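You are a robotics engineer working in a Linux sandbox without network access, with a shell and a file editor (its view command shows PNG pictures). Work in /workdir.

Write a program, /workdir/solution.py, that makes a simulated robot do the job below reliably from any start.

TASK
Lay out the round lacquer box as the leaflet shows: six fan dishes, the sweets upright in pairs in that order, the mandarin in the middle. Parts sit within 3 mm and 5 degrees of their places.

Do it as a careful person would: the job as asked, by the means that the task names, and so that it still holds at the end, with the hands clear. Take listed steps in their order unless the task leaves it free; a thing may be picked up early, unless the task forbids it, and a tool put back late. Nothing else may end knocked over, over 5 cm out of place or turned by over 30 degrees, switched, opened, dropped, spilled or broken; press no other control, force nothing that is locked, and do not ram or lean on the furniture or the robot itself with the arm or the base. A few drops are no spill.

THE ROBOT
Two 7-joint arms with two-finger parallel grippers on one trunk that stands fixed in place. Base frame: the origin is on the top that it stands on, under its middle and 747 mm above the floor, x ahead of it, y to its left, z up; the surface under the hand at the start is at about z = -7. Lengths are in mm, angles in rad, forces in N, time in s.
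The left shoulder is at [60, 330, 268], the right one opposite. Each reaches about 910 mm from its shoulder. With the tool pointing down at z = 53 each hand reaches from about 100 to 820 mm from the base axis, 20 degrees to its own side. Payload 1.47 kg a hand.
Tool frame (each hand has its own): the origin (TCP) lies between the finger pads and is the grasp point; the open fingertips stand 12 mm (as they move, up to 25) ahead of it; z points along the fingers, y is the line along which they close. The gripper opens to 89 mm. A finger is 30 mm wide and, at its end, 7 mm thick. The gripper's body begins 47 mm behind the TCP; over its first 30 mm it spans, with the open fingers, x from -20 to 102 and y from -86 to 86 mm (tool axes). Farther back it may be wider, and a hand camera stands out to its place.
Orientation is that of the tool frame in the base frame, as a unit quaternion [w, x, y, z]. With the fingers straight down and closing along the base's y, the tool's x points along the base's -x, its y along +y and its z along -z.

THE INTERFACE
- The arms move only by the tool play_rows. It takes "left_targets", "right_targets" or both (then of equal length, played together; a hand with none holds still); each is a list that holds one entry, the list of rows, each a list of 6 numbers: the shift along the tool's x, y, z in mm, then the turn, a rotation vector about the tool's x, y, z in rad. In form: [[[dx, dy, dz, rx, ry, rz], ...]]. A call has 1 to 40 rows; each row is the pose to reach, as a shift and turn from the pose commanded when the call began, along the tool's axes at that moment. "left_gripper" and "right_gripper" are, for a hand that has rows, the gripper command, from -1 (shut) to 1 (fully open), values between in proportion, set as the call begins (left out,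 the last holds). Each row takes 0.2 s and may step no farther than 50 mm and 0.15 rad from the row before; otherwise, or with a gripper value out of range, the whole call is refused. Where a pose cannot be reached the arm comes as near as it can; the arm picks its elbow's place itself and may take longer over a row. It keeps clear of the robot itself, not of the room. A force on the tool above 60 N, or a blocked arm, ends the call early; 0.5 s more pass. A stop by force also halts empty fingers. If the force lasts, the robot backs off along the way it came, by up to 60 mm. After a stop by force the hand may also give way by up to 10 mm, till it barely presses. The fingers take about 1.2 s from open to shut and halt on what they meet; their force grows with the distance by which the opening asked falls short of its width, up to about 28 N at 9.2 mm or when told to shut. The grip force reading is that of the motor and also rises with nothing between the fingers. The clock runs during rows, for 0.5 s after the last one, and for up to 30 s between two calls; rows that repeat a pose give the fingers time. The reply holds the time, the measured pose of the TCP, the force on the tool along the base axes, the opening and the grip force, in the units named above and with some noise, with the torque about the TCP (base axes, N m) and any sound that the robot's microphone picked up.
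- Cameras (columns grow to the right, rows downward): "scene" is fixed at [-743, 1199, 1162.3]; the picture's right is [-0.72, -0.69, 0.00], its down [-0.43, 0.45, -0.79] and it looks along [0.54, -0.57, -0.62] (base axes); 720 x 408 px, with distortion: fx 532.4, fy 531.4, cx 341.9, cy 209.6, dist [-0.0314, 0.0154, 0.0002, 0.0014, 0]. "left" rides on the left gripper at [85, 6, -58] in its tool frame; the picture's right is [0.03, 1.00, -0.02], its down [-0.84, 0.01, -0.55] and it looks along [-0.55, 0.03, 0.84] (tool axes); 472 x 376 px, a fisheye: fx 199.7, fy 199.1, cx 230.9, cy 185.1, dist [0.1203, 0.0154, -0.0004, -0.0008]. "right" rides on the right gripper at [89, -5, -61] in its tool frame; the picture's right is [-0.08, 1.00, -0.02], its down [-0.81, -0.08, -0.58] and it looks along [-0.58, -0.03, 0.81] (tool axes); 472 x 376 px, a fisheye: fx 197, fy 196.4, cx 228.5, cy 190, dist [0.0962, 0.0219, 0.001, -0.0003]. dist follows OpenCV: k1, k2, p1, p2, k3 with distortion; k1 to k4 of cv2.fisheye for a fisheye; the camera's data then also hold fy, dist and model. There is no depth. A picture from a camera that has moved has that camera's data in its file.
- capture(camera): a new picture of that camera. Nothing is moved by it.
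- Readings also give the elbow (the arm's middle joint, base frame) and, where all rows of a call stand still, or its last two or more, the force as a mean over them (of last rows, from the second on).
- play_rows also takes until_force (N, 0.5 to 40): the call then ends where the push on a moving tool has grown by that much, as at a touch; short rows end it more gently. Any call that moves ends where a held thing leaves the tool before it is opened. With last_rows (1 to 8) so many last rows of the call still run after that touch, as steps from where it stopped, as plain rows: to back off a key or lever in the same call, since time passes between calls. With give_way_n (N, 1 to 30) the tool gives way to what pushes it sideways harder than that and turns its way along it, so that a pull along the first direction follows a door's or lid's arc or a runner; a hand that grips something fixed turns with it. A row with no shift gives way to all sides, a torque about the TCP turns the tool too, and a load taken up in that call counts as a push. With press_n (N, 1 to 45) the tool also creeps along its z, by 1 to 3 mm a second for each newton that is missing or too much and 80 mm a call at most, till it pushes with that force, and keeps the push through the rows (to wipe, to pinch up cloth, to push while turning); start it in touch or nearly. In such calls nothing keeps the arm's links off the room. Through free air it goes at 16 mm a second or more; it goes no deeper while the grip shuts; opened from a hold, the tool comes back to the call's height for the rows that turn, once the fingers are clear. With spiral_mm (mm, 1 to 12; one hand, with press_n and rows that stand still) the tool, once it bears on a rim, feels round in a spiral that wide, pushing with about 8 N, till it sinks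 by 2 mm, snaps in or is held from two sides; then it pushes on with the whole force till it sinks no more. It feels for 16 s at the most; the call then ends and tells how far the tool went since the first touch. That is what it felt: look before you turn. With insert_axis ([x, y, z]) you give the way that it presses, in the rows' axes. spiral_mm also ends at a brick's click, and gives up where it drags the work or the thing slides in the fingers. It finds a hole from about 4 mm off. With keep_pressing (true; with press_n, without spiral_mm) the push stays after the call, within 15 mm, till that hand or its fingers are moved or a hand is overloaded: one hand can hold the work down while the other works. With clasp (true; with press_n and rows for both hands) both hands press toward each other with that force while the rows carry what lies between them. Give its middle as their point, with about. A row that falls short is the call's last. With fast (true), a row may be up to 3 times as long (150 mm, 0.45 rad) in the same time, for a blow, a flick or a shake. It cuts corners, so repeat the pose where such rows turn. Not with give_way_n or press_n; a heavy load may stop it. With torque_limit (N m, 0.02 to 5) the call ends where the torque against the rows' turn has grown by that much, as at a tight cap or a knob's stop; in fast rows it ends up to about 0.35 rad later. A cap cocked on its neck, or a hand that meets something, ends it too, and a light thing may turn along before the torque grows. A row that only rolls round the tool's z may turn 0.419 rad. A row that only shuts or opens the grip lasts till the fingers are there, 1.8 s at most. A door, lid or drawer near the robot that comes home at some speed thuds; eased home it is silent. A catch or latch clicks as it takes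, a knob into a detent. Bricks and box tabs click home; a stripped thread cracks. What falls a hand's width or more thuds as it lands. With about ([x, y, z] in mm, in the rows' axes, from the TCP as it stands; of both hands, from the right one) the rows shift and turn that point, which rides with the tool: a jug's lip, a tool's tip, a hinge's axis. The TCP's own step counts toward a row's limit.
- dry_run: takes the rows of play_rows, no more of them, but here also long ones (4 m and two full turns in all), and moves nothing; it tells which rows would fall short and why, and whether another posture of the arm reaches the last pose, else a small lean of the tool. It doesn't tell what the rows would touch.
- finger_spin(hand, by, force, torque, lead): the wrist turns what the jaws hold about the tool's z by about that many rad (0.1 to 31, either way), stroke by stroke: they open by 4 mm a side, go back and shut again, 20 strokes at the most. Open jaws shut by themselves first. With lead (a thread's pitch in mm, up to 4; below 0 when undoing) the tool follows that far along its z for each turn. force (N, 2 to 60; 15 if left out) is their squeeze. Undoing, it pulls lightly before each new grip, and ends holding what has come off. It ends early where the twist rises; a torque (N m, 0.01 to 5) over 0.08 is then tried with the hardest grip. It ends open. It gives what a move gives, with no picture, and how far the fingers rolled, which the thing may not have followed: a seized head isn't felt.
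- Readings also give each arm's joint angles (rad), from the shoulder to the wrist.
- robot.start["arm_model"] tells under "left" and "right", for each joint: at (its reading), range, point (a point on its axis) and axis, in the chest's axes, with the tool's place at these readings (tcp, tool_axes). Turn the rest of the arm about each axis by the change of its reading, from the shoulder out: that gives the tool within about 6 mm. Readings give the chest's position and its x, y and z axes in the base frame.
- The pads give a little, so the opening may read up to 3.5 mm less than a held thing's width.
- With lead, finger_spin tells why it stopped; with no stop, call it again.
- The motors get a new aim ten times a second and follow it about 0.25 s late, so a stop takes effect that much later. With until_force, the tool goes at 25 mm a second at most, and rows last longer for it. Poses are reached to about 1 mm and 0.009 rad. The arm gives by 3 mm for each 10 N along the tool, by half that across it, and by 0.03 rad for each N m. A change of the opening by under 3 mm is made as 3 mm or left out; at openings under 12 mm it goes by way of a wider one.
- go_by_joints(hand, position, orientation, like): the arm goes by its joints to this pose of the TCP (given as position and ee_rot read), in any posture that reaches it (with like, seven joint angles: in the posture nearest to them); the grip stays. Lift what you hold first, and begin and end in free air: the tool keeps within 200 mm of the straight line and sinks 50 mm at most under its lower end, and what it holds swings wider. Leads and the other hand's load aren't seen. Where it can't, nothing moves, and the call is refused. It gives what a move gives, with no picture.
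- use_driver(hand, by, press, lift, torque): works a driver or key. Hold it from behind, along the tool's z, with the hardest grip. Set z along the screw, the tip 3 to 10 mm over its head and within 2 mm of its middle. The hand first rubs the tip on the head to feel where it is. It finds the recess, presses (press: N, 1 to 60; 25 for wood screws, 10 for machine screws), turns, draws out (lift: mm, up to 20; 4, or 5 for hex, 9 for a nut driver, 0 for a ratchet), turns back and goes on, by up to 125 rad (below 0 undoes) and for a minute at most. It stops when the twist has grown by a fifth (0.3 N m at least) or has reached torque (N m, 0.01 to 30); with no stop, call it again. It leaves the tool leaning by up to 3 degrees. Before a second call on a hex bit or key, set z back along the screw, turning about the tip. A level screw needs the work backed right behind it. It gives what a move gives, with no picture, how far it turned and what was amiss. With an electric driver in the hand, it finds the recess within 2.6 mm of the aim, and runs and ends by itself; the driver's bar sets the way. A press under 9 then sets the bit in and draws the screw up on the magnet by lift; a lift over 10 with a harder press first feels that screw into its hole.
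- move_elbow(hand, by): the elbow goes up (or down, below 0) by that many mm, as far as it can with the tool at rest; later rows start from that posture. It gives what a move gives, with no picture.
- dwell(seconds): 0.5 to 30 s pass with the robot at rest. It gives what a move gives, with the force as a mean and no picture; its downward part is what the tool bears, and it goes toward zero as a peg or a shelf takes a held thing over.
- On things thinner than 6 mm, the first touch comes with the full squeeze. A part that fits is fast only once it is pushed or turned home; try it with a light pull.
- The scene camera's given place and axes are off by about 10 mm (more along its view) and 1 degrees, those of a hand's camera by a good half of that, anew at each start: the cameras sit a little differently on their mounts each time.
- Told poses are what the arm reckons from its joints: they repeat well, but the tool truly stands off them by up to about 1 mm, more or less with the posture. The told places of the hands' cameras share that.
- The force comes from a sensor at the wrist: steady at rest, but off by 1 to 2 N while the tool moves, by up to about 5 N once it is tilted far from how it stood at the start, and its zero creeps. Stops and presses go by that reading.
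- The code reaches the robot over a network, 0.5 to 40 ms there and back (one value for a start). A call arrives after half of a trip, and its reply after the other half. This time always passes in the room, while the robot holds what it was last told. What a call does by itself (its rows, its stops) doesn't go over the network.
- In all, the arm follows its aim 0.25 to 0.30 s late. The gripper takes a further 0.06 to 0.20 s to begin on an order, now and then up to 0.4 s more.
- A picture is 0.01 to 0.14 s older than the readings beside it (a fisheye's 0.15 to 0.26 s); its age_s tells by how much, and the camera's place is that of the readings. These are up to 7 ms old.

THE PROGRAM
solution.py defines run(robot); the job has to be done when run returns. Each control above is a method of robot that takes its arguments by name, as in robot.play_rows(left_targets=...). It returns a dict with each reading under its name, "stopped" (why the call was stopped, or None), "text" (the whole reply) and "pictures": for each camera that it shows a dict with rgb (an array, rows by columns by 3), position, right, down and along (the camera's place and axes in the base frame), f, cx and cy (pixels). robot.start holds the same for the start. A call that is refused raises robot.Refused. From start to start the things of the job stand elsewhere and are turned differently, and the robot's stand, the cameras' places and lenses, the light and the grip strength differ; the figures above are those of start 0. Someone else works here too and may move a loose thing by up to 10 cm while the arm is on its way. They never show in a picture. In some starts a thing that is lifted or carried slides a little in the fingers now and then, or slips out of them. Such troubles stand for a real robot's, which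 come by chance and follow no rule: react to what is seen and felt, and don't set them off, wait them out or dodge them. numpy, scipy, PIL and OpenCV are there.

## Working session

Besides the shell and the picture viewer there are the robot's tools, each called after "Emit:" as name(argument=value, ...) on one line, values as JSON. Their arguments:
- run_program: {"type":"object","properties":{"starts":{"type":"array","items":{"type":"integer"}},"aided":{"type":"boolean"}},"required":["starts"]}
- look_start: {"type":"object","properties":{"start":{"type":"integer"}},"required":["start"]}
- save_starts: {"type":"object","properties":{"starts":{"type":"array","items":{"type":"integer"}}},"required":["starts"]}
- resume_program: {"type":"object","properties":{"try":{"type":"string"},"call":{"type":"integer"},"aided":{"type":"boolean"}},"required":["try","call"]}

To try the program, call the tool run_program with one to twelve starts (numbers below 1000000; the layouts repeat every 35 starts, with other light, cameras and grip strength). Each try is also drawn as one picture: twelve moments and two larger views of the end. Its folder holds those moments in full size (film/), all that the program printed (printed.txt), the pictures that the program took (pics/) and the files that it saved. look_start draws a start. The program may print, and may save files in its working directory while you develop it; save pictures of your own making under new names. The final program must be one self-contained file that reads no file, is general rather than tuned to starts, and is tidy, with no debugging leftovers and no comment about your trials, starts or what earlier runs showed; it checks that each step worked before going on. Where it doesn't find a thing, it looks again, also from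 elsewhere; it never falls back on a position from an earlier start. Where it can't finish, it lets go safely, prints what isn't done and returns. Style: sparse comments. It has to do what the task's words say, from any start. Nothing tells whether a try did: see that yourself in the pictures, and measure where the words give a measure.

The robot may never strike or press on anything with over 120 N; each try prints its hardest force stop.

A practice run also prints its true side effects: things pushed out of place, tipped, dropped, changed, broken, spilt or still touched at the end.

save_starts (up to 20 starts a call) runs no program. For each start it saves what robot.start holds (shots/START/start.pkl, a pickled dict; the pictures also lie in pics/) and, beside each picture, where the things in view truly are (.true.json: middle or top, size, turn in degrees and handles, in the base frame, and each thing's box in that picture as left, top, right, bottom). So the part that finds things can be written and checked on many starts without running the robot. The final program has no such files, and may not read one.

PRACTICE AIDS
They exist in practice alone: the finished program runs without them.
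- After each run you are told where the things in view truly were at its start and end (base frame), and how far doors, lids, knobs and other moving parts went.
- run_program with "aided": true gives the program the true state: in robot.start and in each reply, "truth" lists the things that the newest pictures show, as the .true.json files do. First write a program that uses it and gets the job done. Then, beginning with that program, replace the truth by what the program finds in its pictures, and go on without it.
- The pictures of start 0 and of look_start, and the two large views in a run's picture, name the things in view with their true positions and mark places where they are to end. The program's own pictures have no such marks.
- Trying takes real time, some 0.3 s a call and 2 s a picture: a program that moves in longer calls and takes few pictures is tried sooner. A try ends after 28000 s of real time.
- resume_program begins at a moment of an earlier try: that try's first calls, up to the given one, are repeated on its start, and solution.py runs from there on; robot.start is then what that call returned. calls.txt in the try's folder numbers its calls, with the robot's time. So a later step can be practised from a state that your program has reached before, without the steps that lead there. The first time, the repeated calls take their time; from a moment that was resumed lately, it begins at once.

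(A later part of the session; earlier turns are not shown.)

Emit:
run_program(starts=[1000,1001,1002,1003,1004,1005,1006,1007,1008,1009,1010,1011])

```text
start 1000: the program ran to its end; ended at 1493 s after 988 calls; force stops 0; side effects: none; picture: runs/045_start1000/film.png
truly, at the start (base frame, mm): round lacquer box middle [361.0, 54.0, 3.0], turned -100.0 degrees; fan dish middle [208.0, 278.0, 5.0], turned 169.0 degrees; fan dish middle [151.0, 443.0, 5.0], turned 96.0 degrees; fan dish middle [391.0, 269.0, 5.0], turned -79.0 degrees; fan dish middle [387.0, 435.0, 5.0], turned -169.0 degrees; fan dish middle [477.0, 256.0, 5.0], turned -104.0 degrees; fan dish middle [584.0, 416.0, 5.0], turned -78.0 degrees; sesame ball middle [348.0, -132.0, 11.0], turned -115.0 degrees; sesame ball middle [368.0, -284.0, 11.0], turned -73.0 degrees; green tea ball middle [268.0, -151.0, 11.0], turned 64.0 degrees; green tea ball middle [235.0, -205.0, 11.0], turned 130.0 degrees; cocoa cookie middle [365.0, -212.0, 6.0], turned -20.0 degrees; cocoa cookie middle [312.0, -238.0, 6.0], turned 92.0 degrees; rose coconut ball middle [427.0, -302.0, 11.0], turned -154.0 degrees; rose coconut ball middle [449.0, -214.0, 11.0], turned -54.0 degrees; almond cookie middle [257.0, -102.0, 6.0], turned -172.0 degrees
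truly, at the end (base frame, mm): round lacquer box middle [362.0, 55.0, 3.0], turned -100.0 degrees; fan dish middle [349.0, -23.0, 13.0], turned 170.0 degrees; fan dish middle [301.0, 106.0, 13.0], turned 50.0 degrees; fan dish middle [437.0, 83.0, 13.0], turned -70.0 degrees; fan dish middle [289.0, 27.0, 13.0], turned 110.0 degrees; fan dish middle [424.0, 5.0, 13.0], turned -130.0 degrees; fan dish middle [375.0, 133.0, 13.0], turned -9.0 degrees; sesame ball middle [330.0, -23.0, 19.0], turned -124.0 degrees; sesame ball middle [367.0, -29.0, 19.0], turned -22.0 degrees; cocoa cookie middle [433.0, 101.0, 14.0], turned -40.0 degrees; cocoa cookie middle [446.0, 66.0, 14.0], turned 122.0 degrees; rose coconut ball middle [356.0, 140.0, 19.0], turned 120.0 degrees; rose coconut ball middle [395.0, 133.0, 19.0], turned -68.0 degrees; almond cookie middle [287.0, 93.0, 14.0], turned -101.0 degrees; almond cookie middle [311.0, 122.0, 14.0], turned -146.0 degrees; taro swirl puff middle [291.0, 8.0, 19.0], turned -64.0 degrees
Trying again: stopped in row 5 (left hand): the held thing left the tool; the commanded pose is now the measured one

start 1001: the program ran to its end; ended at 1503 s after 934 calls; force stops 0; side effects: none; picture: runs/045_start1001/film.png
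truly, at the start (base frame, mm): round lacquer box middle [342.0, -283.0, 8.0], turned -113.0 degrees; fan dish middle [218.0, -89.0, 9.0], turned -111.0 degrees; fan dish middle [192.0, 85.0, 9.0], turned 164.0 degrees; fan dish middle [368.0, -106.0, 9.0], turned -83.0 degrees; fan dish middle [348.0, 65.0, 9.0], turned -98.0 degrees; fan dish middle [451.0, -75.0, 9.0], turned -79.0 degrees; fan dish middle [501.0, 83.0, 9.0], turned 73.0 degrees; sesame ball middle [355.0, -495.0, 16.0], turned -96.0 degrees; sesame ball middle [270.0, -500.0, 16.0], turned -127.0 degrees; green tea ball middle [165.0, -530.0, 16.0], turned -33.0 degrees; green tea ball middle [288.0, -584.0, 16.0], turned -4.0 degrees; cocoa cookie middle [316.0, -654.0, 11.0], turned -49.0 degrees; cocoa cookie middle [362.0, -632.0, 11.0], turned 126.0 degrees; rose coconut ball middle [207.0, -675.0, 16.0], turned -56.0 degrees; rose coconut ball middle [264.0, -649.0, 16.0], turned 78.0 degrees; almond cookie middle [189.0, -613.0, 11.0], turned 56.0 degrees
truly, at the end (base frame, mm): round lacquer box middle [342.0, -283.0, 8.0], turned -113.0 degrees; fan dish middle [389.0, -345.0, 17.0], turned -143.0 degrees; fan dish middle [265.0, -293.0, 17.0], turned 97.0 degrees; fan dish middle [420.0, -273.0, 17.0], turned -83.0 degrees; fan dish middle [311.0, -354.0, 17.0], turned 157.0 degrees; fan dish middle [373.0, -211.0, 17.0], turned -23.0 degrees; fan dish middle [296.0, -220.0, 17.0], turned 37.0 degrees; sesame ball middle [326.0, -365.0, 24.0], turned -122.0 degrees; sesame ball middle [293.0, -350.0, 24.0], turned -126.0 degrees; green tea ball middle [376.0, -358.0, 24.0], turned 20.0 degrees; green tea ball middle [407.0, -336.0, 24.0], turned 8.0 degrees; cocoa cookie middle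 [421.0, -255.0, 19.0], turned 157.0 degrees; cocoa cookie middle [425.0, -291.0, 19.0], turned 127.0 degrees; rose coconut ball middle [358.0, -200.0, 24.0], turned -126.0 degrees; rose coconut ball middle [392.0, -215.0, 24.0], turned 154.0 degrees; almond cookie middle [279.0, -229.0, 19.0], turned 15.0 degrees
Trying again: the dish is not where it was

start 1002: the program ran to its end; ended at 1501 s after 978 calls; force stops 0; side effects: none; picture: runs/045_start1002/film.png
truly, at the start (base frame, mm): round lacquer box middle [332.0, -5.0, 1.0], turned -91.0 degrees; fan dish middle [190.0, 194.0, 2.0], turned -75.0 degrees; fan dish middle [208.0, 380.0, 2.0], turned -98.0 degrees; fan dish middle [313.0, 238.0, 2.0], turned -68.0 degrees; fan dish middle [318.0, 371.0, 2.0], turned -68.0 degrees; fan dish middle [440.0, 197.0, 2.0], turned -110.0 degrees; fan dish middle [425.0, 353.0, 2.0], turned -83.0 degrees; sesame ball middle [478.0, -127.0, 9.0], turned 56.0 degrees; sesame ball middle [319.0, -302.0, 9.0], turned -9.0 degrees; green tea ball middle [443.0, -214.0, 9.0], turned 15.0 degrees; green tea ball middle [455.0, -284.0, 9.0], turned 116.0 degrees; cocoa cookie middle [391.0, -286.0, 3.0], turned 58.0 degrees; cocoa cookie middle [515.0, -250.0, 3.0], turned 152.0 degrees; rose coconut ball middle [283.0, -256.0, 9.0], turned 18.0 degrees; rose coconut ball middle [410.0, -150.0, 9.0], turned -17.0 degrees; almond cookie middle [289.0, -207.0, 3.0], turned 155.0 degrees
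truly, at the end (base frame, mm): round lacquer box middle [332.0, -5.0, 1.0], turned -91.0 degrees; fan dish middle [333.0, 76.0, 11.0], turned -1.0 degrees; fan dish middle [263.0, 37.0, 11.0], turned 59.0 degrees; fan dish middle [402.0, 35.0, 11.0], turned -60.0 degrees; fan dish middle [402.0, -46.0, 11.0], turned -121.0 degrees; fan dish middle [331.0, -85.0, 11.0], turned 180.0 degrees; fan dish middle [262.0, -44.0, 11.0], turned 118.0 degrees; sesame ball middle [349.0, -90.0, 17.0], turned 80.0 degrees; sesame ball middle [312.0, -88.0, 17.0], turned -47.0 degrees; green tea ball middle [395.0, -65.0, 17.0], turned 38.0 degrees; green tea ball middle [414.0, -33.0, 17.0], turned 159.0 degrees; cocoa cookie middle [414.0, 21.0, 12.0], turned 39.0 degrees; cocoa cookie middle [395.0, 53.0, 12.0], turned -100.0 degrees; rose coconut ball middle [352.0, 80.0, 17.0], turned 77.0 degrees; rose coconut ball middle [314.0, 80.0, 17.0], turned -20.0 degrees; almond cookie middle [270.0, 55.0, 12.0], turned 51.0 degrees
Trying again: the dish is not squarely in the fingers

start 1003: the program ran to its end; ended at 1613 s after 987 calls; force stops 0; side effects: none; picture: runs/045_start1003/film.png
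truly, at the start (base frame, mm): round lacquer box middle [310.0, -271.0, 5.0], turned -6.0 degrees; fan dish middle [249.0, -60.0, 6.0], turned -73.0 degrees; fan dish middle [146.0, 49.0, 6.0], turned -153.0 degrees; fan dish middle [341.0, -93.0, 6.0], turned -78.0 degrees; fan dish middle [272.0, 79.0, 6.0], turned -90.0 degrees; fan dish middle [470.0, 1.0, 6.0], turned -69.0 degrees; fan dish middle [507.0, 124.0, 6.0], turned -10.0 degrees; sesame ball middle [277.0, -565.0, 12.0], turned -44.0 degrees; sesame ball middle [306.0, -501.0, 12.0], turned -86.0 degrees; green tea ball middle [312.0, -632.0, 12.0], turned 174.0 degrees; green tea ball middle [362.0, -626.0, 12.0], turned 59.0 degrees; cocoa cookie middle [355.0, -490.0, 7.0], turned -132.0 degrees; cocoa cookie middle [131.0, -634.0, 7.0], turned -20.0 degrees; rose coconut ball middle [138.0, -560.0, 12.0], turned -115.0 degrees; rose coconut ball middle [233.0, -571.0, 12.0], turned -46.0 degrees; almond cookie middle [125.0, -490.0, 7.0], turned -2.0 degrees
truly, at the end (base frame, mm): round lacquer box middle [309.0, -269.0, 5.0], turned 82.0 degrees; fan dish middle [246.0, -220.0, 14.0], turned 53.0 degrees; fan dish middle [299.0, -348.0, 14.0], turned 173.0 degrees; fan dish middle [320.0, -190.0, 14.0], turned -8.0 degrees; fan dish middle [383.0, -239.0, 14.0], turned -68.0 degrees; fan dish middle [372.0, -318.0, 14.0], turned -128.0 degrees; fan dish middle [236.0, -298.0, 14.0], turned 112.0 degrees; sesame ball middle [393.0, -255.0, 21.0], turned 2.0 degrees; sesame ball middle [378.0, -220.0, 21.0], turned -15.0 degrees; green tea ball middle [340.0, -189.0, 21.0], turned -130.0 degrees; green tea ball middle [303.0, -184.0, 21.0], turned -141.0 degrees; cocoa cookie middle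 [233.0, -233.0, 16.0], turned 12.0 degrees; cocoa cookie middle [256.0, -203.0, 16.0], turned -161.0 degrees; rose coconut ball middle [240.0, -317.0, 21.0], turned -179.0 degrees; rose coconut ball middle [225.0, -282.0, 21.0], turned 132.0 degrees; almond cookie middle [124.0, -488.0, 7.0], turned -2.0 degrees
Trying again: the rose coconut ball has not arrived
Trying again: no grasp is in reach
Trying again: no grasp is in reach
Trying again: no grasp is in reach
Trying again: no grasp is in reach
Trying again: no grasp is in reach
Trying again: no grasp is in reach
Trying again: no grasp is in reach
Trying again: no grasp is in reach
Trying again: no grasp is in reach
Trying again: no grasp is in reach
Trying again: no grasp is in reach
Trying again: no grasp is in reach
Trying again: no grasp is in reach
Trying again: no grasp is in reach
Trying again: no grasp is in reach
Trying again: no grasp is in reach
Trying again: no grasp is in reach
Trying again: no grasp is in reach
Trying again: no grasp is in reach
Trying again: no grasp is in reach
Trying again: no grasp is in reach
Trying again: no grasp is in reach
Trying again: no grasp is in reach
Trying again: no grasp is in reach
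Trying again: no grasp is in reach
Trying again: no grasp is in reach
Trying again: no grasp is in reach
Trying again: no grasp is in reach
Trying again: no grasp is in reach
Trying again: no grasp is in reach
Trying again: no grasp is in reach
Trying again: no grasp is in reach
Trying again: no grasp is in reach
Giving up: a almond cookie could not be placed
Not done: almond cookie, 1 of 2 not in place
Not done: taro swirl puff, 2 of 2 not in place
Not done: mandarin, 1 of 1 not in place

start 1004: the program ran to its end; ended at 2141 s after 1443 calls; force stops 0; side effects: none; picture: runs/045_start1004/film.png
truly, at the start (base frame, mm): round lacquer box middle [261.0, -348.0, 4.0], turned -81.0 degrees; fan dish middle [307.0, -113.0, 5.0], turned -95.0 degrees; fan dish middle [317.0, 22.0, 5.0], turned -122.0 degrees; fan dish middle [595.0, -85.0, 5.0], turned 106.0 degrees; fan dish middle [456.0, -8.0, 5.0], turned 84.0 degrees; sesame ball middle [112.0, -708.0, 12.0], turned -154.0 degrees; sesame ball middle [290.0, -634.0, 12.0], turned 127.0 degrees; green tea ball middle [239.0, -614.0, 12.0], turned 82.0 degrees; green tea ball middle [171.0, -632.0, 12.0], turned 148.0 degrees; cocoa cookie middle [266.0, -685.0, 7.0], turned 45.0 degrees; cocoa cookie middle [121.0, -588.0, 7.0], turned 154.0 degrees; rose coconut ball middle [307.0, -693.0, 12.0], turned 32.0 degrees; rose coconut ball middle [245.0, -572.0, 12.0], turned 171.0 degrees; almond cookie middle [112.0, -642.0, 7.0], turned -160.0 degrees; almond cookie middle [182.0, -583.0, 7.0], turned 12.0 degrees; taro swirl puff middle [181.0, -704.0, 12.0], turned -87.0 degrees
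truly, at the end (base frame, mm): round lacquer box middle [254.0, -344.0, 4.0], turned -78.0 degrees; fan dish middle [196.0, -395.0, 13.0], turned 132.0 degrees; fan dish middle [237.0, -269.0, 13.0], turned 12.0 degrees; fan dish middle [310.0, -293.0, 13.0], turned -48.0 degrees; fan dish middle [327.0, -367.0, 13.0], turned -108.0 degrees; fan dish middle [180.0, -321.0, 13.0], turned 73.0 degrees; fan dish middle [270.0, -419.0, 13.0], turned -168.0 degrees; sesame ball middle [288.0, -417.0, 20.0], turned -148.0 degrees; sesame ball middle [252.0, -426.0, 20.0], turned -140.0 degrees; green tea ball middle [324.0, -386.0, 20.0], turned 81.0 degrees; green tea ball middle [336.0, -352.0, 20.0], turned -157.0 degrees; cocoa cookie middle [300.0, -276.0, 15.0], turned -5.0 degrees; cocoa cookie middle [325.0, -304.0, 15.0], turned -169.0 degrees; rose coconut ball middle [219.0, -270.0, 20.0], turned -12.0 degrees; rose coconut ball middle [255.0, -261.0, 20.0], turned -49.0 degrees; almond cookie middle [172.0, -338.0, 15.0], turned 82.0 degrees
Trying again: the dish does not go into its place
Trying again: the fingers met something beside the cocoa cookie
Trying again: the fingers met something beside the cocoa cookie

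start 1005: the program ran to its end; ended at 2460 s after 1614 calls; force stops 0; side effects: none; picture: runs/045_start1005/film.png
truly, at the start (base frame, mm): round lacquer box middle [338.0, -68.0, 6.0], turned -88.0 degrees; fan dish middle [169.0, 154.0, 7.0], turned -17.0 degrees; fan dish middle [192.0, 318.0, 7.0], turned -86.0 degrees; fan dish middle [363.0, 200.0, 7.0], turned -100.0 degrees; fan dish middle [351.0, 313.0, 7.0], turned 87.0 degrees; fan dish middle [483.0, 200.0, 7.0], turned -78.0 degrees; fan dish middle [523.0, 359.0, 7.0], turned 16.0 degrees; sesame ball middle [174.0, -305.0, 14.0], turned 113.0 degrees; sesame ball middle [376.0, -388.0, 14.0], turned -11.0 degrees; green tea ball middle [246.0, -351.0, 14.0], turned -92.0 degrees; green tea ball middle [285.0, -248.0, 14.0], turned 48.0 degrees; cocoa cookie middle [300.0, -379.0, 9.0], turned 14.0 degrees; cocoa cookie middle [358.0, -439.0, 9.0], turned 137.0 degrees; rose coconut ball middle [396.0, -338.0, 14.0], turned 121.0 degrees; rose coconut ball middle [348.0, -277.0, 14.0], turned -177.0 degrees; almond cookie middle [196.0, -269.0, 9.0], turned -36.0 degrees
truly, at the end (base frame, mm): round lacquer box middle [389.0, -18.0, 6.0], turned -88.0 degrees; fan dish middle [324.0, -59.0, 15.0], turned 122.0 degrees; fan dish middle [457.0, -54.0, 15.0], turned -117.0 degrees; fan dish middle [454.0, 23.0, 15.0], turned -58.0 degrees; fan dish middle [321.0, 19.0, 15.0], turned 63.0 degrees; fan dish middle [393.0, -95.0, 15.0], turned -178.0 degrees; fan dish middle [387.0, 60.0, 15.0], turned 2.0 degrees; sesame ball middle [412.0, -99.0, 21.0], turned 45.0 degrees; sesame ball middle [375.0, -100.0, 22.0], turned 29.0 degrees; green tea ball middle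 [469.0, -39.0, 22.0], turned -50.0 degrees; green tea ball middle [452.0, -72.0, 22.0], turned 38.0 degrees; cocoa cookie middle [467.0, 10.0, 17.0], turned 63.0 degrees; cocoa cookie middle [447.0, 40.0, 17.0], turned 152.0 degrees; rose coconut ball middle [405.0, 64.0, 22.0], turned 143.0 degrees; almond cookie middle [310.0, 4.0, 17.0], turned -129.0 degrees; almond cookie middle [327.0, 38.0, 17.0], turned -8.0 degrees
Trying again: the box has been moved
Trying again: stopped in row 17 (right hand): the held thing left the tool; the commanded pose is now the measured one
Trying again: the dish does not go into its place
Trying again: the sesame ball has not arrived
Trying again: the arm fell short
Trying again: stopped in row 8 (right hand): the held thing left the tool; the commanded pose is now the measured one

start 1006: the program ran to its end; ended at 1647 s after 967 calls; force stops 0; side effects: none; picture: runs/045_start1006/film.png
truly, at the start (base frame, mm): round lacquer box middle [327.0, -298.0, 0.0], turned -97.0 degrees; fan dish middle [209.0, -72.0, 2.0], turned -74.0 degrees; fan dish middle [243.0, 151.0, 2.0], turned 73.0 degrees; fan dish middle [339.0, -65.0, 2.0], turned -89.0 degrees; fan dish middle [380.0, 67.0, 2.0], turned -75.0 degrees; fan dish middle [425.0, -126.0, 2.0], turned -91.0 degrees; fan dish middle [533.0, -7.0, 2.0], turned 110.0 degrees; sesame ball middle [240.0, -589.0, 8.0], turned -100.0 degrees; sesame ball middle [186.0, -563.0, 8.0], turned -98.0 degrees; green tea ball middle [118.0, -582.0, 8.0], turned -44.0 degrees; green tea ball middle [159.0, -498.0, 8.0], turned 33.0 degrees; cocoa cookie middle [71.0, -570.0, 3.0], turned -23.0 degrees; cocoa cookie middle [212.0, -508.0, 3.0], turned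 -21.0 degrees; rose coconut ball middle [265.0, -528.0, 8.0], turned 88.0 degrees; rose coconut ball middle [263.0, -470.0, 8.0], turned -96.0 degrees; almond cookie middle [143.0, -428.0, 3.0], turned 112.0 degrees
truly, at the end (base frame, mm): round lacquer box middle [328.0, -296.0, 0.0], turned -140.0 degrees; fan dish middle [399.0, -322.0, 10.0], turned -110.0 degrees; fan dish middle [316.0, -223.0, 10.0], turned 9.0 degrees; fan dish middle [342.0, -371.0, 10.0], turned -170.0 degrees; fan dish middle [386.0, -248.0, 10.0], turned -50.0 degrees; fan dish middle [270.0, -345.0, 10.0], turned 130.0 degrees; fan dish middle [257.0, -270.0, 10.0], turned 69.0 degrees; sesame ball middle [279.0, -361.0, 16.0], turned -78.0 degrees; sesame ball middle [256.0, -333.0, 16.0], turned 175.0 degrees; green tea ball middle [325.0, -378.0, 16.0], turned -120.0 degrees; green tea ball middle [360.0, -372.0, 16.0], turned 60.0 degrees; cocoa cookie middle [409.0, -306.0, 11.0], turned 116.0 degrees; cocoa cookie middle [397.0, -340.0, 11.0], turned -40.0 degrees; rose coconut ball middle [378.0, -232.0, 16.0], turned -149.0 degrees; rose coconut ball middle [400.0, -259.0, 16.0], turned -92.0 degrees; almond cookie middle [333.0, -217.0, 11.0], turned -146.0 degrees
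Trying again: no grasp is in reach
Trying again: no grasp is in reach
Trying again: no grasp is in reach
Trying again: no grasp is in reach
Trying again: no grasp is in reach
Trying again: no grasp is in reach
Trying again: no grasp is in reach
Trying again: no grasp is in reach
Trying again: no grasp is in reach
Trying again: no grasp is in reach
Trying again: no grasp is in reach
Trying again: no grasp is in reach
Trying again: no grasp is in reach
Trying again: no grasp is in reach
Trying again: no grasp is in reach
Trying again: no grasp is in reach
Trying again: no grasp is in reach
Trying again: no grasp is in reach
Trying again: no grasp is in reach
Trying again: no grasp is in reach
Trying again: no grasp is in reach
Trying again: no grasp is in reach
Trying again: no grasp is in reach
Trying again: no grasp is in reach
Trying again: no grasp is in reach
Trying again: no grasp is in reach
Trying again: no grasp is in reach
Trying again: no grasp is in reach
Trying again: no grasp is in reach
Trying again: no grasp is in reach
Trying again: no grasp is in reach
Trying again: no grasp is in reach
Trying again: no grasp is in reach
Giving up: a taro swirl puff could not be placed
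Not done: taro swirl puff, 1 of 2 not in place
Not done: mandarin, 1 of 1 not in place

start 1007: the program ran to its end; ended at 1320 s after 873 calls; force stops 0; side effects: none; picture: runs/045_start1007/film.png
truly, at the start (base frame, mm): round lacquer box middle [353.0, 92.0, 9.0], turned -94.0 degrees; fan dish middle [150.0, 204.0, 10.0], turned -174.0 degrees; fan dish middle [278.0, 514.0, 10.0], turned 72.0 degrees; fan dish middle [247.0, 286.0, 10.0], turned -105.0 degrees; fan dish middle [393.0, 440.0, 10.0], turned -102.0 degrees; fan dish middle [402.0, 306.0, 10.0], turned 95.0 degrees; fan dish middle [527.0, 429.0, 10.0], turned -78.0 degrees; sesame ball middle [469.0, -98.0, 17.0], turned -20.0 degrees; sesame ball middle [286.0, -231.0, 17.0], turned -54.0 degrees; green tea ball middle [382.0, -117.0, 17.0], turned 130.0 degrees; green tea ball middle [354.0, -230.0, 17.0], turned 44.0 degrees; cocoa cookie middle [312.0, -171.0, 12.0], turned 46.0 degrees; cocoa cookie middle [453.0, -155.0, 12.0], turned 102.0 degrees; rose coconut ball middle [265.0, -162.0, 17.0], turned -170.0 degrees; rose coconut ball middle [373.0, -171.0, 17.0], turned 167.0 degrees; almond cookie middle [409.0, -247.0, 12.0], turned 43.0 degrees
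truly, at the end (base frame, mm): round lacquer box middle [353.0, 91.0, 9.0], turned -93.0 degrees; fan dish middle [357.0, 169.0, 18.0], turned -3.0 degrees; fan dish middle [288.0, 133.0, 18.0], turned 58.0 degrees; fan dish middle [351.0, 12.0, 18.0], turned 177.0 degrees; fan dish middle [422.0, 127.0, 18.0], turned -62.0 degrees; fan dish middle [284.0, 56.0, 18.0], turned 117.0 degrees; fan dish middle [420.0, 49.0, 18.0], turned -122.0 degrees; sesame ball middle [331.0, 10.0, 24.0], turned 25.0 degrees; sesame ball middle [368.0, 8.0, 24.0], turned -13.0 degrees; green tea ball middle [433.0, 62.0, 24.0], turned 148.0 degrees; green tea ball middle [412.0, 31.0, 24.0], turned 60.0 degrees; cocoa cookie middle [434.0, 112.0, 19.0], turned 106.0 degrees; cocoa cookie middle [417.0, 145.0, 19.0], turned 90.0 degrees; rose coconut ball middle [375.0, 172.0, 24.0], turned -176.0 degrees; rose coconut ball middle [339.0, 172.0, 24.0], turned 104.0 degrees; almond cookie middle [294.0, 150.0, 19.0], turned -2.0 degrees

start 1008: the program ran to its end; ended at 1639 s after 1065 calls; force stops 0; side effects: none; picture: runs/045_start1008/film.png
truly, at the start (base frame, mm): round lacquer box middle [263.0, -114.0, 2.0], turned -168.0 degrees; fan dish middle [185.0, 86.0, 3.0], turned 155.0 degrees; fan dish middle [238.0, 237.0, 3.0], turned -90.0 degrees; fan dish middle [382.0, 119.0, 3.0], turned -101.0 degrees; fan dish middle [402.0, 300.0, 3.0], turned -88.0 degrees; fan dish middle [468.0, 78.0, 3.0], turned -86.0 degrees; fan dish middle [581.0, 201.0, 3.0], turned 83.0 degrees; sesame ball middle [283.0, -314.0, 9.0], turned 115.0 degrees; sesame ball middle [224.0, -312.0, 9.0], turned 43.0 degrees; green tea ball middle [406.0,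 -308.0, 9.0], turned 4.0 degrees; green tea ball middle [432.0, -366.0, 9.0], turned -100.0 degrees; cocoa cookie middle [359.0, -442.0, 4.0], turned -90.0 degrees; cocoa cookie middle [401.0, -419.0, 4.0], turned -141.0 degrees; rose coconut ball middle [250.0, -352.0, 9.0], turned 149.0 degrees; rose coconut ball middle [278.0, -417.0, 9.0], turned 135.0 degrees; almond cookie middle [340.0, -314.0, 4.0], turned 112.0 degrees
truly, at the end (base frame, mm): round lacquer box middle [264.0, -114.0, 2.0], turned -168.0 degrees; fan dish middle [238.0, -193.0, 11.0], turned 162.0 degrees; fan dish middle [320.0, -176.0, 11.0], turned -137.0 degrees; fan dish middle [289.0, -35.0, 11.0], turned -18.0 degrees; fan dish middle [183.0, -131.0, 11.0], turned 102.0 degrees; fan dish middle [209.0, -52.0, 11.0], turned 41.0 degrees; sesame ball middle [255.0, -202.0, 18.0], turned 178.0 degrees; sesame ball middle [219.0, -190.0, 18.0], turned 53.0 degrees; green tea ball middle [307.0, -192.0, 18.0], turned 20.0 degrees; rose coconut ball middle [272.0, -26.0, 18.0], turned 63.0 degrees; almond cookie middle [191.0, -63.0, 13.0], turned 69.0 degrees; almond cookie middle [222.0, -37.0, 13.0], turned 167.0 degrees; taro swirl puff middle [175.0, -113.0, 18.0], turned 153.0 degrees; taro swirl puff middle [184.0, -151.0, 18.0], turned 10.0 degrees; mandarin middle [264.0, -114.0, 21.0], turned -147.0 degrees; guide bush middle [264.0, 546.0, 3.0], turned -92.0 degrees
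Trying again: stopped in row 5 (left hand): the held thing left the tool; the commanded pose is now the measured one
Trying again: stopped in row 16 (right hand): the held thing left the tool; the commanded pose is now the measured one

start 1009: the program ran to its end; ended at 1656 s after 1098 calls; force stops 0; side effects: none; picture: runs/045_start1009/film.png
truly, at the start (base frame, mm): round lacquer box middle [304.0, -468.0, 3.0], turned -108.0 degrees; fan dish middle [162.0, -339.0, 4.0], turned -83.0 degrees; fan dish middle [194.0, -158.0, 4.0], turned 0.0 degrees; fan dish middle [318.0, -283.0, 4.0], turned -80.0 degrees; fan dish middle [310.0, -47.0, 4.0], turned -16.0 degrees; fan dish middle [412.0, -262.0, 4.0], turned -98.0 degrees; fan dish middle [436.0, -85.0, 4.0], turned 143.0 degrees; sesame ball middle [221.0, -729.0, 11.0], turned -87.0 degrees; sesame ball middle [379.0, -708.0, 11.0], turned -55.0 degrees; green tea ball middle [259.0, -781.0, 11.0], turned 171.0 degrees; green tea ball middle [240.0, -657.0, 11.0], turned -143.0 degrees; cocoa cookie middle [305.0, -779.0, 6.0], turned -104.0 degrees; cocoa cookie middle [153.0, -710.0, 6.0], turned -155.0 degrees; rose coconut ball middle [166.0, -789.0, 11.0], turned -3.0 degrees; rose coconut ball middle [289.0, -627.0, 11.0], turned -171.0 degrees; almond cookie middle [348.0, -753.0, 6.0], turned 136.0 degrees
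truly, at the end (base frame, mm): round lacquer box middle [304.0, -468.0, 3.0], turned -108.0 degrees; fan dish middle [253.0, -411.0, 12.0], turned 44.0 degrees; fan dish middle [328.0, -395.0, 12.0], turned -18.0 degrees; fan dish middle [379.0, -451.0, 12.0], turned -78.0 degrees; fan dish middle [230.0, -485.0, 12.0], turned 103.0 degrees; fan dish middle [355.0, -524.0, 12.0], turned -137.0 degrees; fan dish middle [282.0, -541.0, 12.0], turned 163.0 degrees; sesame ball middle [298.0, -551.0, 18.0], turned -71.0 degrees; sesame ball middle [263.0, -539.0, 18.0], turned 4.0 degrees; green tea ball middle [372.0, -515.0, 18.0], turned -142.0 degrees; green tea ball middle [345.0, -539.0, 18.0], turned 176.0 degrees; cocoa cookie middle [386.0, -468.0, 14.0], turned -156.0 degrees; rose coconut ball middle [311.0, -386.0, 18.0], turned 66.0 degrees; almond cookie middle [265.0, -397.0, 14.0], turned -158.0 degrees; almond cookie middle [239.0, -422.0, 14.0], turned 156.0 degrees; taro swirl puff middle [230.0, -503.0, 18.0], turned -150.0 degrees
Trying again: the dish does not go into its place
Trying again: the arm fell short
Trying again: stopped in row 5 (right hand): the held thing left the tool; the commanded pose is now the measured one

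start 1010: the program ran to its end; ended at 1772 s after 1120 calls; force stops 0; side effects: none; picture: runs/045_start1010/film.png
truly, at the start (base frame, mm): round lacquer box middle [240.0, -434.0, -1.0], turned -94.0 degrees; fan dish middle [193.0, -220.0, 1.0], turned 162.0 degrees; fan dish middle [123.0, -70.0, 1.0], turned 39.0 degrees; fan dish middle [341.0, -240.0, 1.0], turned -95.0 degrees; fan dish middle [402.0, -73.0, 1.0], turned -72.0 degrees; fan dish middle [441.0, -179.0, 1.0], turned -89.0 degrees; fan dish middle [602.0, -102.0, 1.0], turned 53.0 degrees; sesame ball middle [247.0, -636.0, 7.0], turned 82.0 degrees; sesame ball middle [190.0, -687.0, 7.0], turned -46.0 degrees; green tea ball middle [335.0, -755.0, 7.0], turned -132.0 degrees; green tea ball middle [359.0, -633.0, 7.0], turned 130.0 degrees; cocoa cookie middle [264.0, -696.0, 2.0], turned 158.0 degrees; cocoa cookie middle [211.0, -775.0, 2.0], turned 44.0 degrees; rose coconut ball middle [308.0, -690.0, 7.0], turned 134.0 degrees; rose coconut ball middle [305.0, -624.0, 7.0], turned -180.0 degrees; almond cookie middle [377.0, -675.0, 2.0], turned -136.0 degrees
truly, at the end (base frame, mm): round lacquer box middle [233.0, -437.0, -1.0], turned -95.0 degrees; fan dish middle [240.0, -364.0, 8.0], turned -4.0 degrees; fan dish middle [174.0, -394.0, 8.0], turned 55.0 degrees; fan dish middle [299.0, -405.0, 8.0], turned -64.0 degrees; fan dish middle [227.0, -509.0, 8.0], turned 175.0 degrees; fan dish middle [293.0, -478.0, 8.0], turned -124.0 degrees; fan dish middle [167.0, -467.0, 8.0], turned 115.0 degrees; sesame ball middle [244.0, -514.0, 14.0], turned -11.0 degrees; sesame ball middle [209.0, -511.0, 14.0], turned -101.0 degrees; green tea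 ball middle [286.0, -494.0, 14.0], turned -160.0 degrees; green tea ball middle [304.0, -465.0, 14.0], turned -49.0 degrees; cocoa cookie middle [309.0, -420.0, 9.0], turned 96.0 degrees; cocoa cookie middle [294.0, -390.0, 9.0], turned -22.0 degrees; rose coconut ball middle [222.0, -360.0, 14.0], turned 69.0 degrees; rose coconut ball middle [257.0, -362.0, 14.0], turned -127.0 degrees; almond cookie middle [161.0, -406.0, 9.0], turned 59.0 degrees

start 1011: the program ran to its end; ended at 1631 s after 1062 calls; force stops 0; side effects: none; picture: runs/045_start1011/film.png
truly, at the start (base frame, mm): round lacquer box middle [342.0, -33.0, 4.0], turned 99.0 degrees; fan dish middle [223.0, 207.0, 5.0], turned 14.0 degrees; fan dish middle [270.0, 406.0, 5.0], turned 13.0 degrees; fan dish middle [380.0, 175.0, 5.0], turned -102.0 degrees; fan dish middle [414.0, 303.0, 5.0], turned -90.0 degrees; fan dish middle [483.0, 176.0, 5.0], turned -107.0 degrees; fan dish middle [661.0, 238.0, 5.0], turned 99.0 degrees; sesame ball middle [338.0, -325.0, 12.0], turned -24.0 degrees; sesame ball middle [258.0, -330.0, 12.0], turned -69.0 degrees; green tea ball middle [208.0, -251.0, 12.0], turned 113.0 degrees; green tea ball middle [357.0, -403.0, 12.0], turned 167.0 degrees; cocoa cookie middle [310.0, -382.0, 7.0], turned -91.0 degrees; cocoa cookie middle [415.0, -344.0, 7.0], turned -120.0 degrees; rose coconut ball middle [170.0, -327.0, 12.0], turned -116.0 degrees; rose coconut ball middle [280.0, -224.0, 12.0], turned -13.0 degrees; almond cookie middle [221.0, -182.0, 7.0], turned 122.0 degrees
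truly, at the end (base frame, mm): round lacquer box middle [342.0, -33.0, 4.0], turned 99.0 degrees; fan dish middle [329.0, 46.0, 14.0], turned 9.0 degrees; fan dish middle [279.0, -85.0, 14.0], turned 129.0 degrees; fan dish middle [417.0, -62.0, 14.0], turned -110.0 degrees; fan dish middle [404.0, 18.0, 14.0], turned -51.0 degrees; fan dish middle [355.0, -114.0, 14.0], turned -171.0 degrees; fan dish middle [266.0, -5.0, 14.0], turned 69.0 degrees; sesame ball middle [336.0, -121.0, 20.0], turned -42.0 degrees; sesame ball middle [375.0, -115.0, 20.0], turned 5.0 degrees; green tea ball middle [427.0, -46.0, 20.0], turned -37.0 degrees; green tea ball middle [415.0, -82.0, 20.0], turned 106.0 degrees; cocoa cookie middle [419.0, 6.0, 15.0], turned -26.0 degrees; cocoa cookie middle [394.0, 35.0, 15.0], turned 37.0 degrees; rose coconut ball middle [347.0, 53.0, 20.0], turned 40.0 degrees; rose coconut ball middle [309.0, 47.0, 20.0], turned -60.0 degrees; almond cookie middle [269.0, 15.0, 15.0], turned 154.0 degrees
Trying again: the almond cookie has not arrived
```

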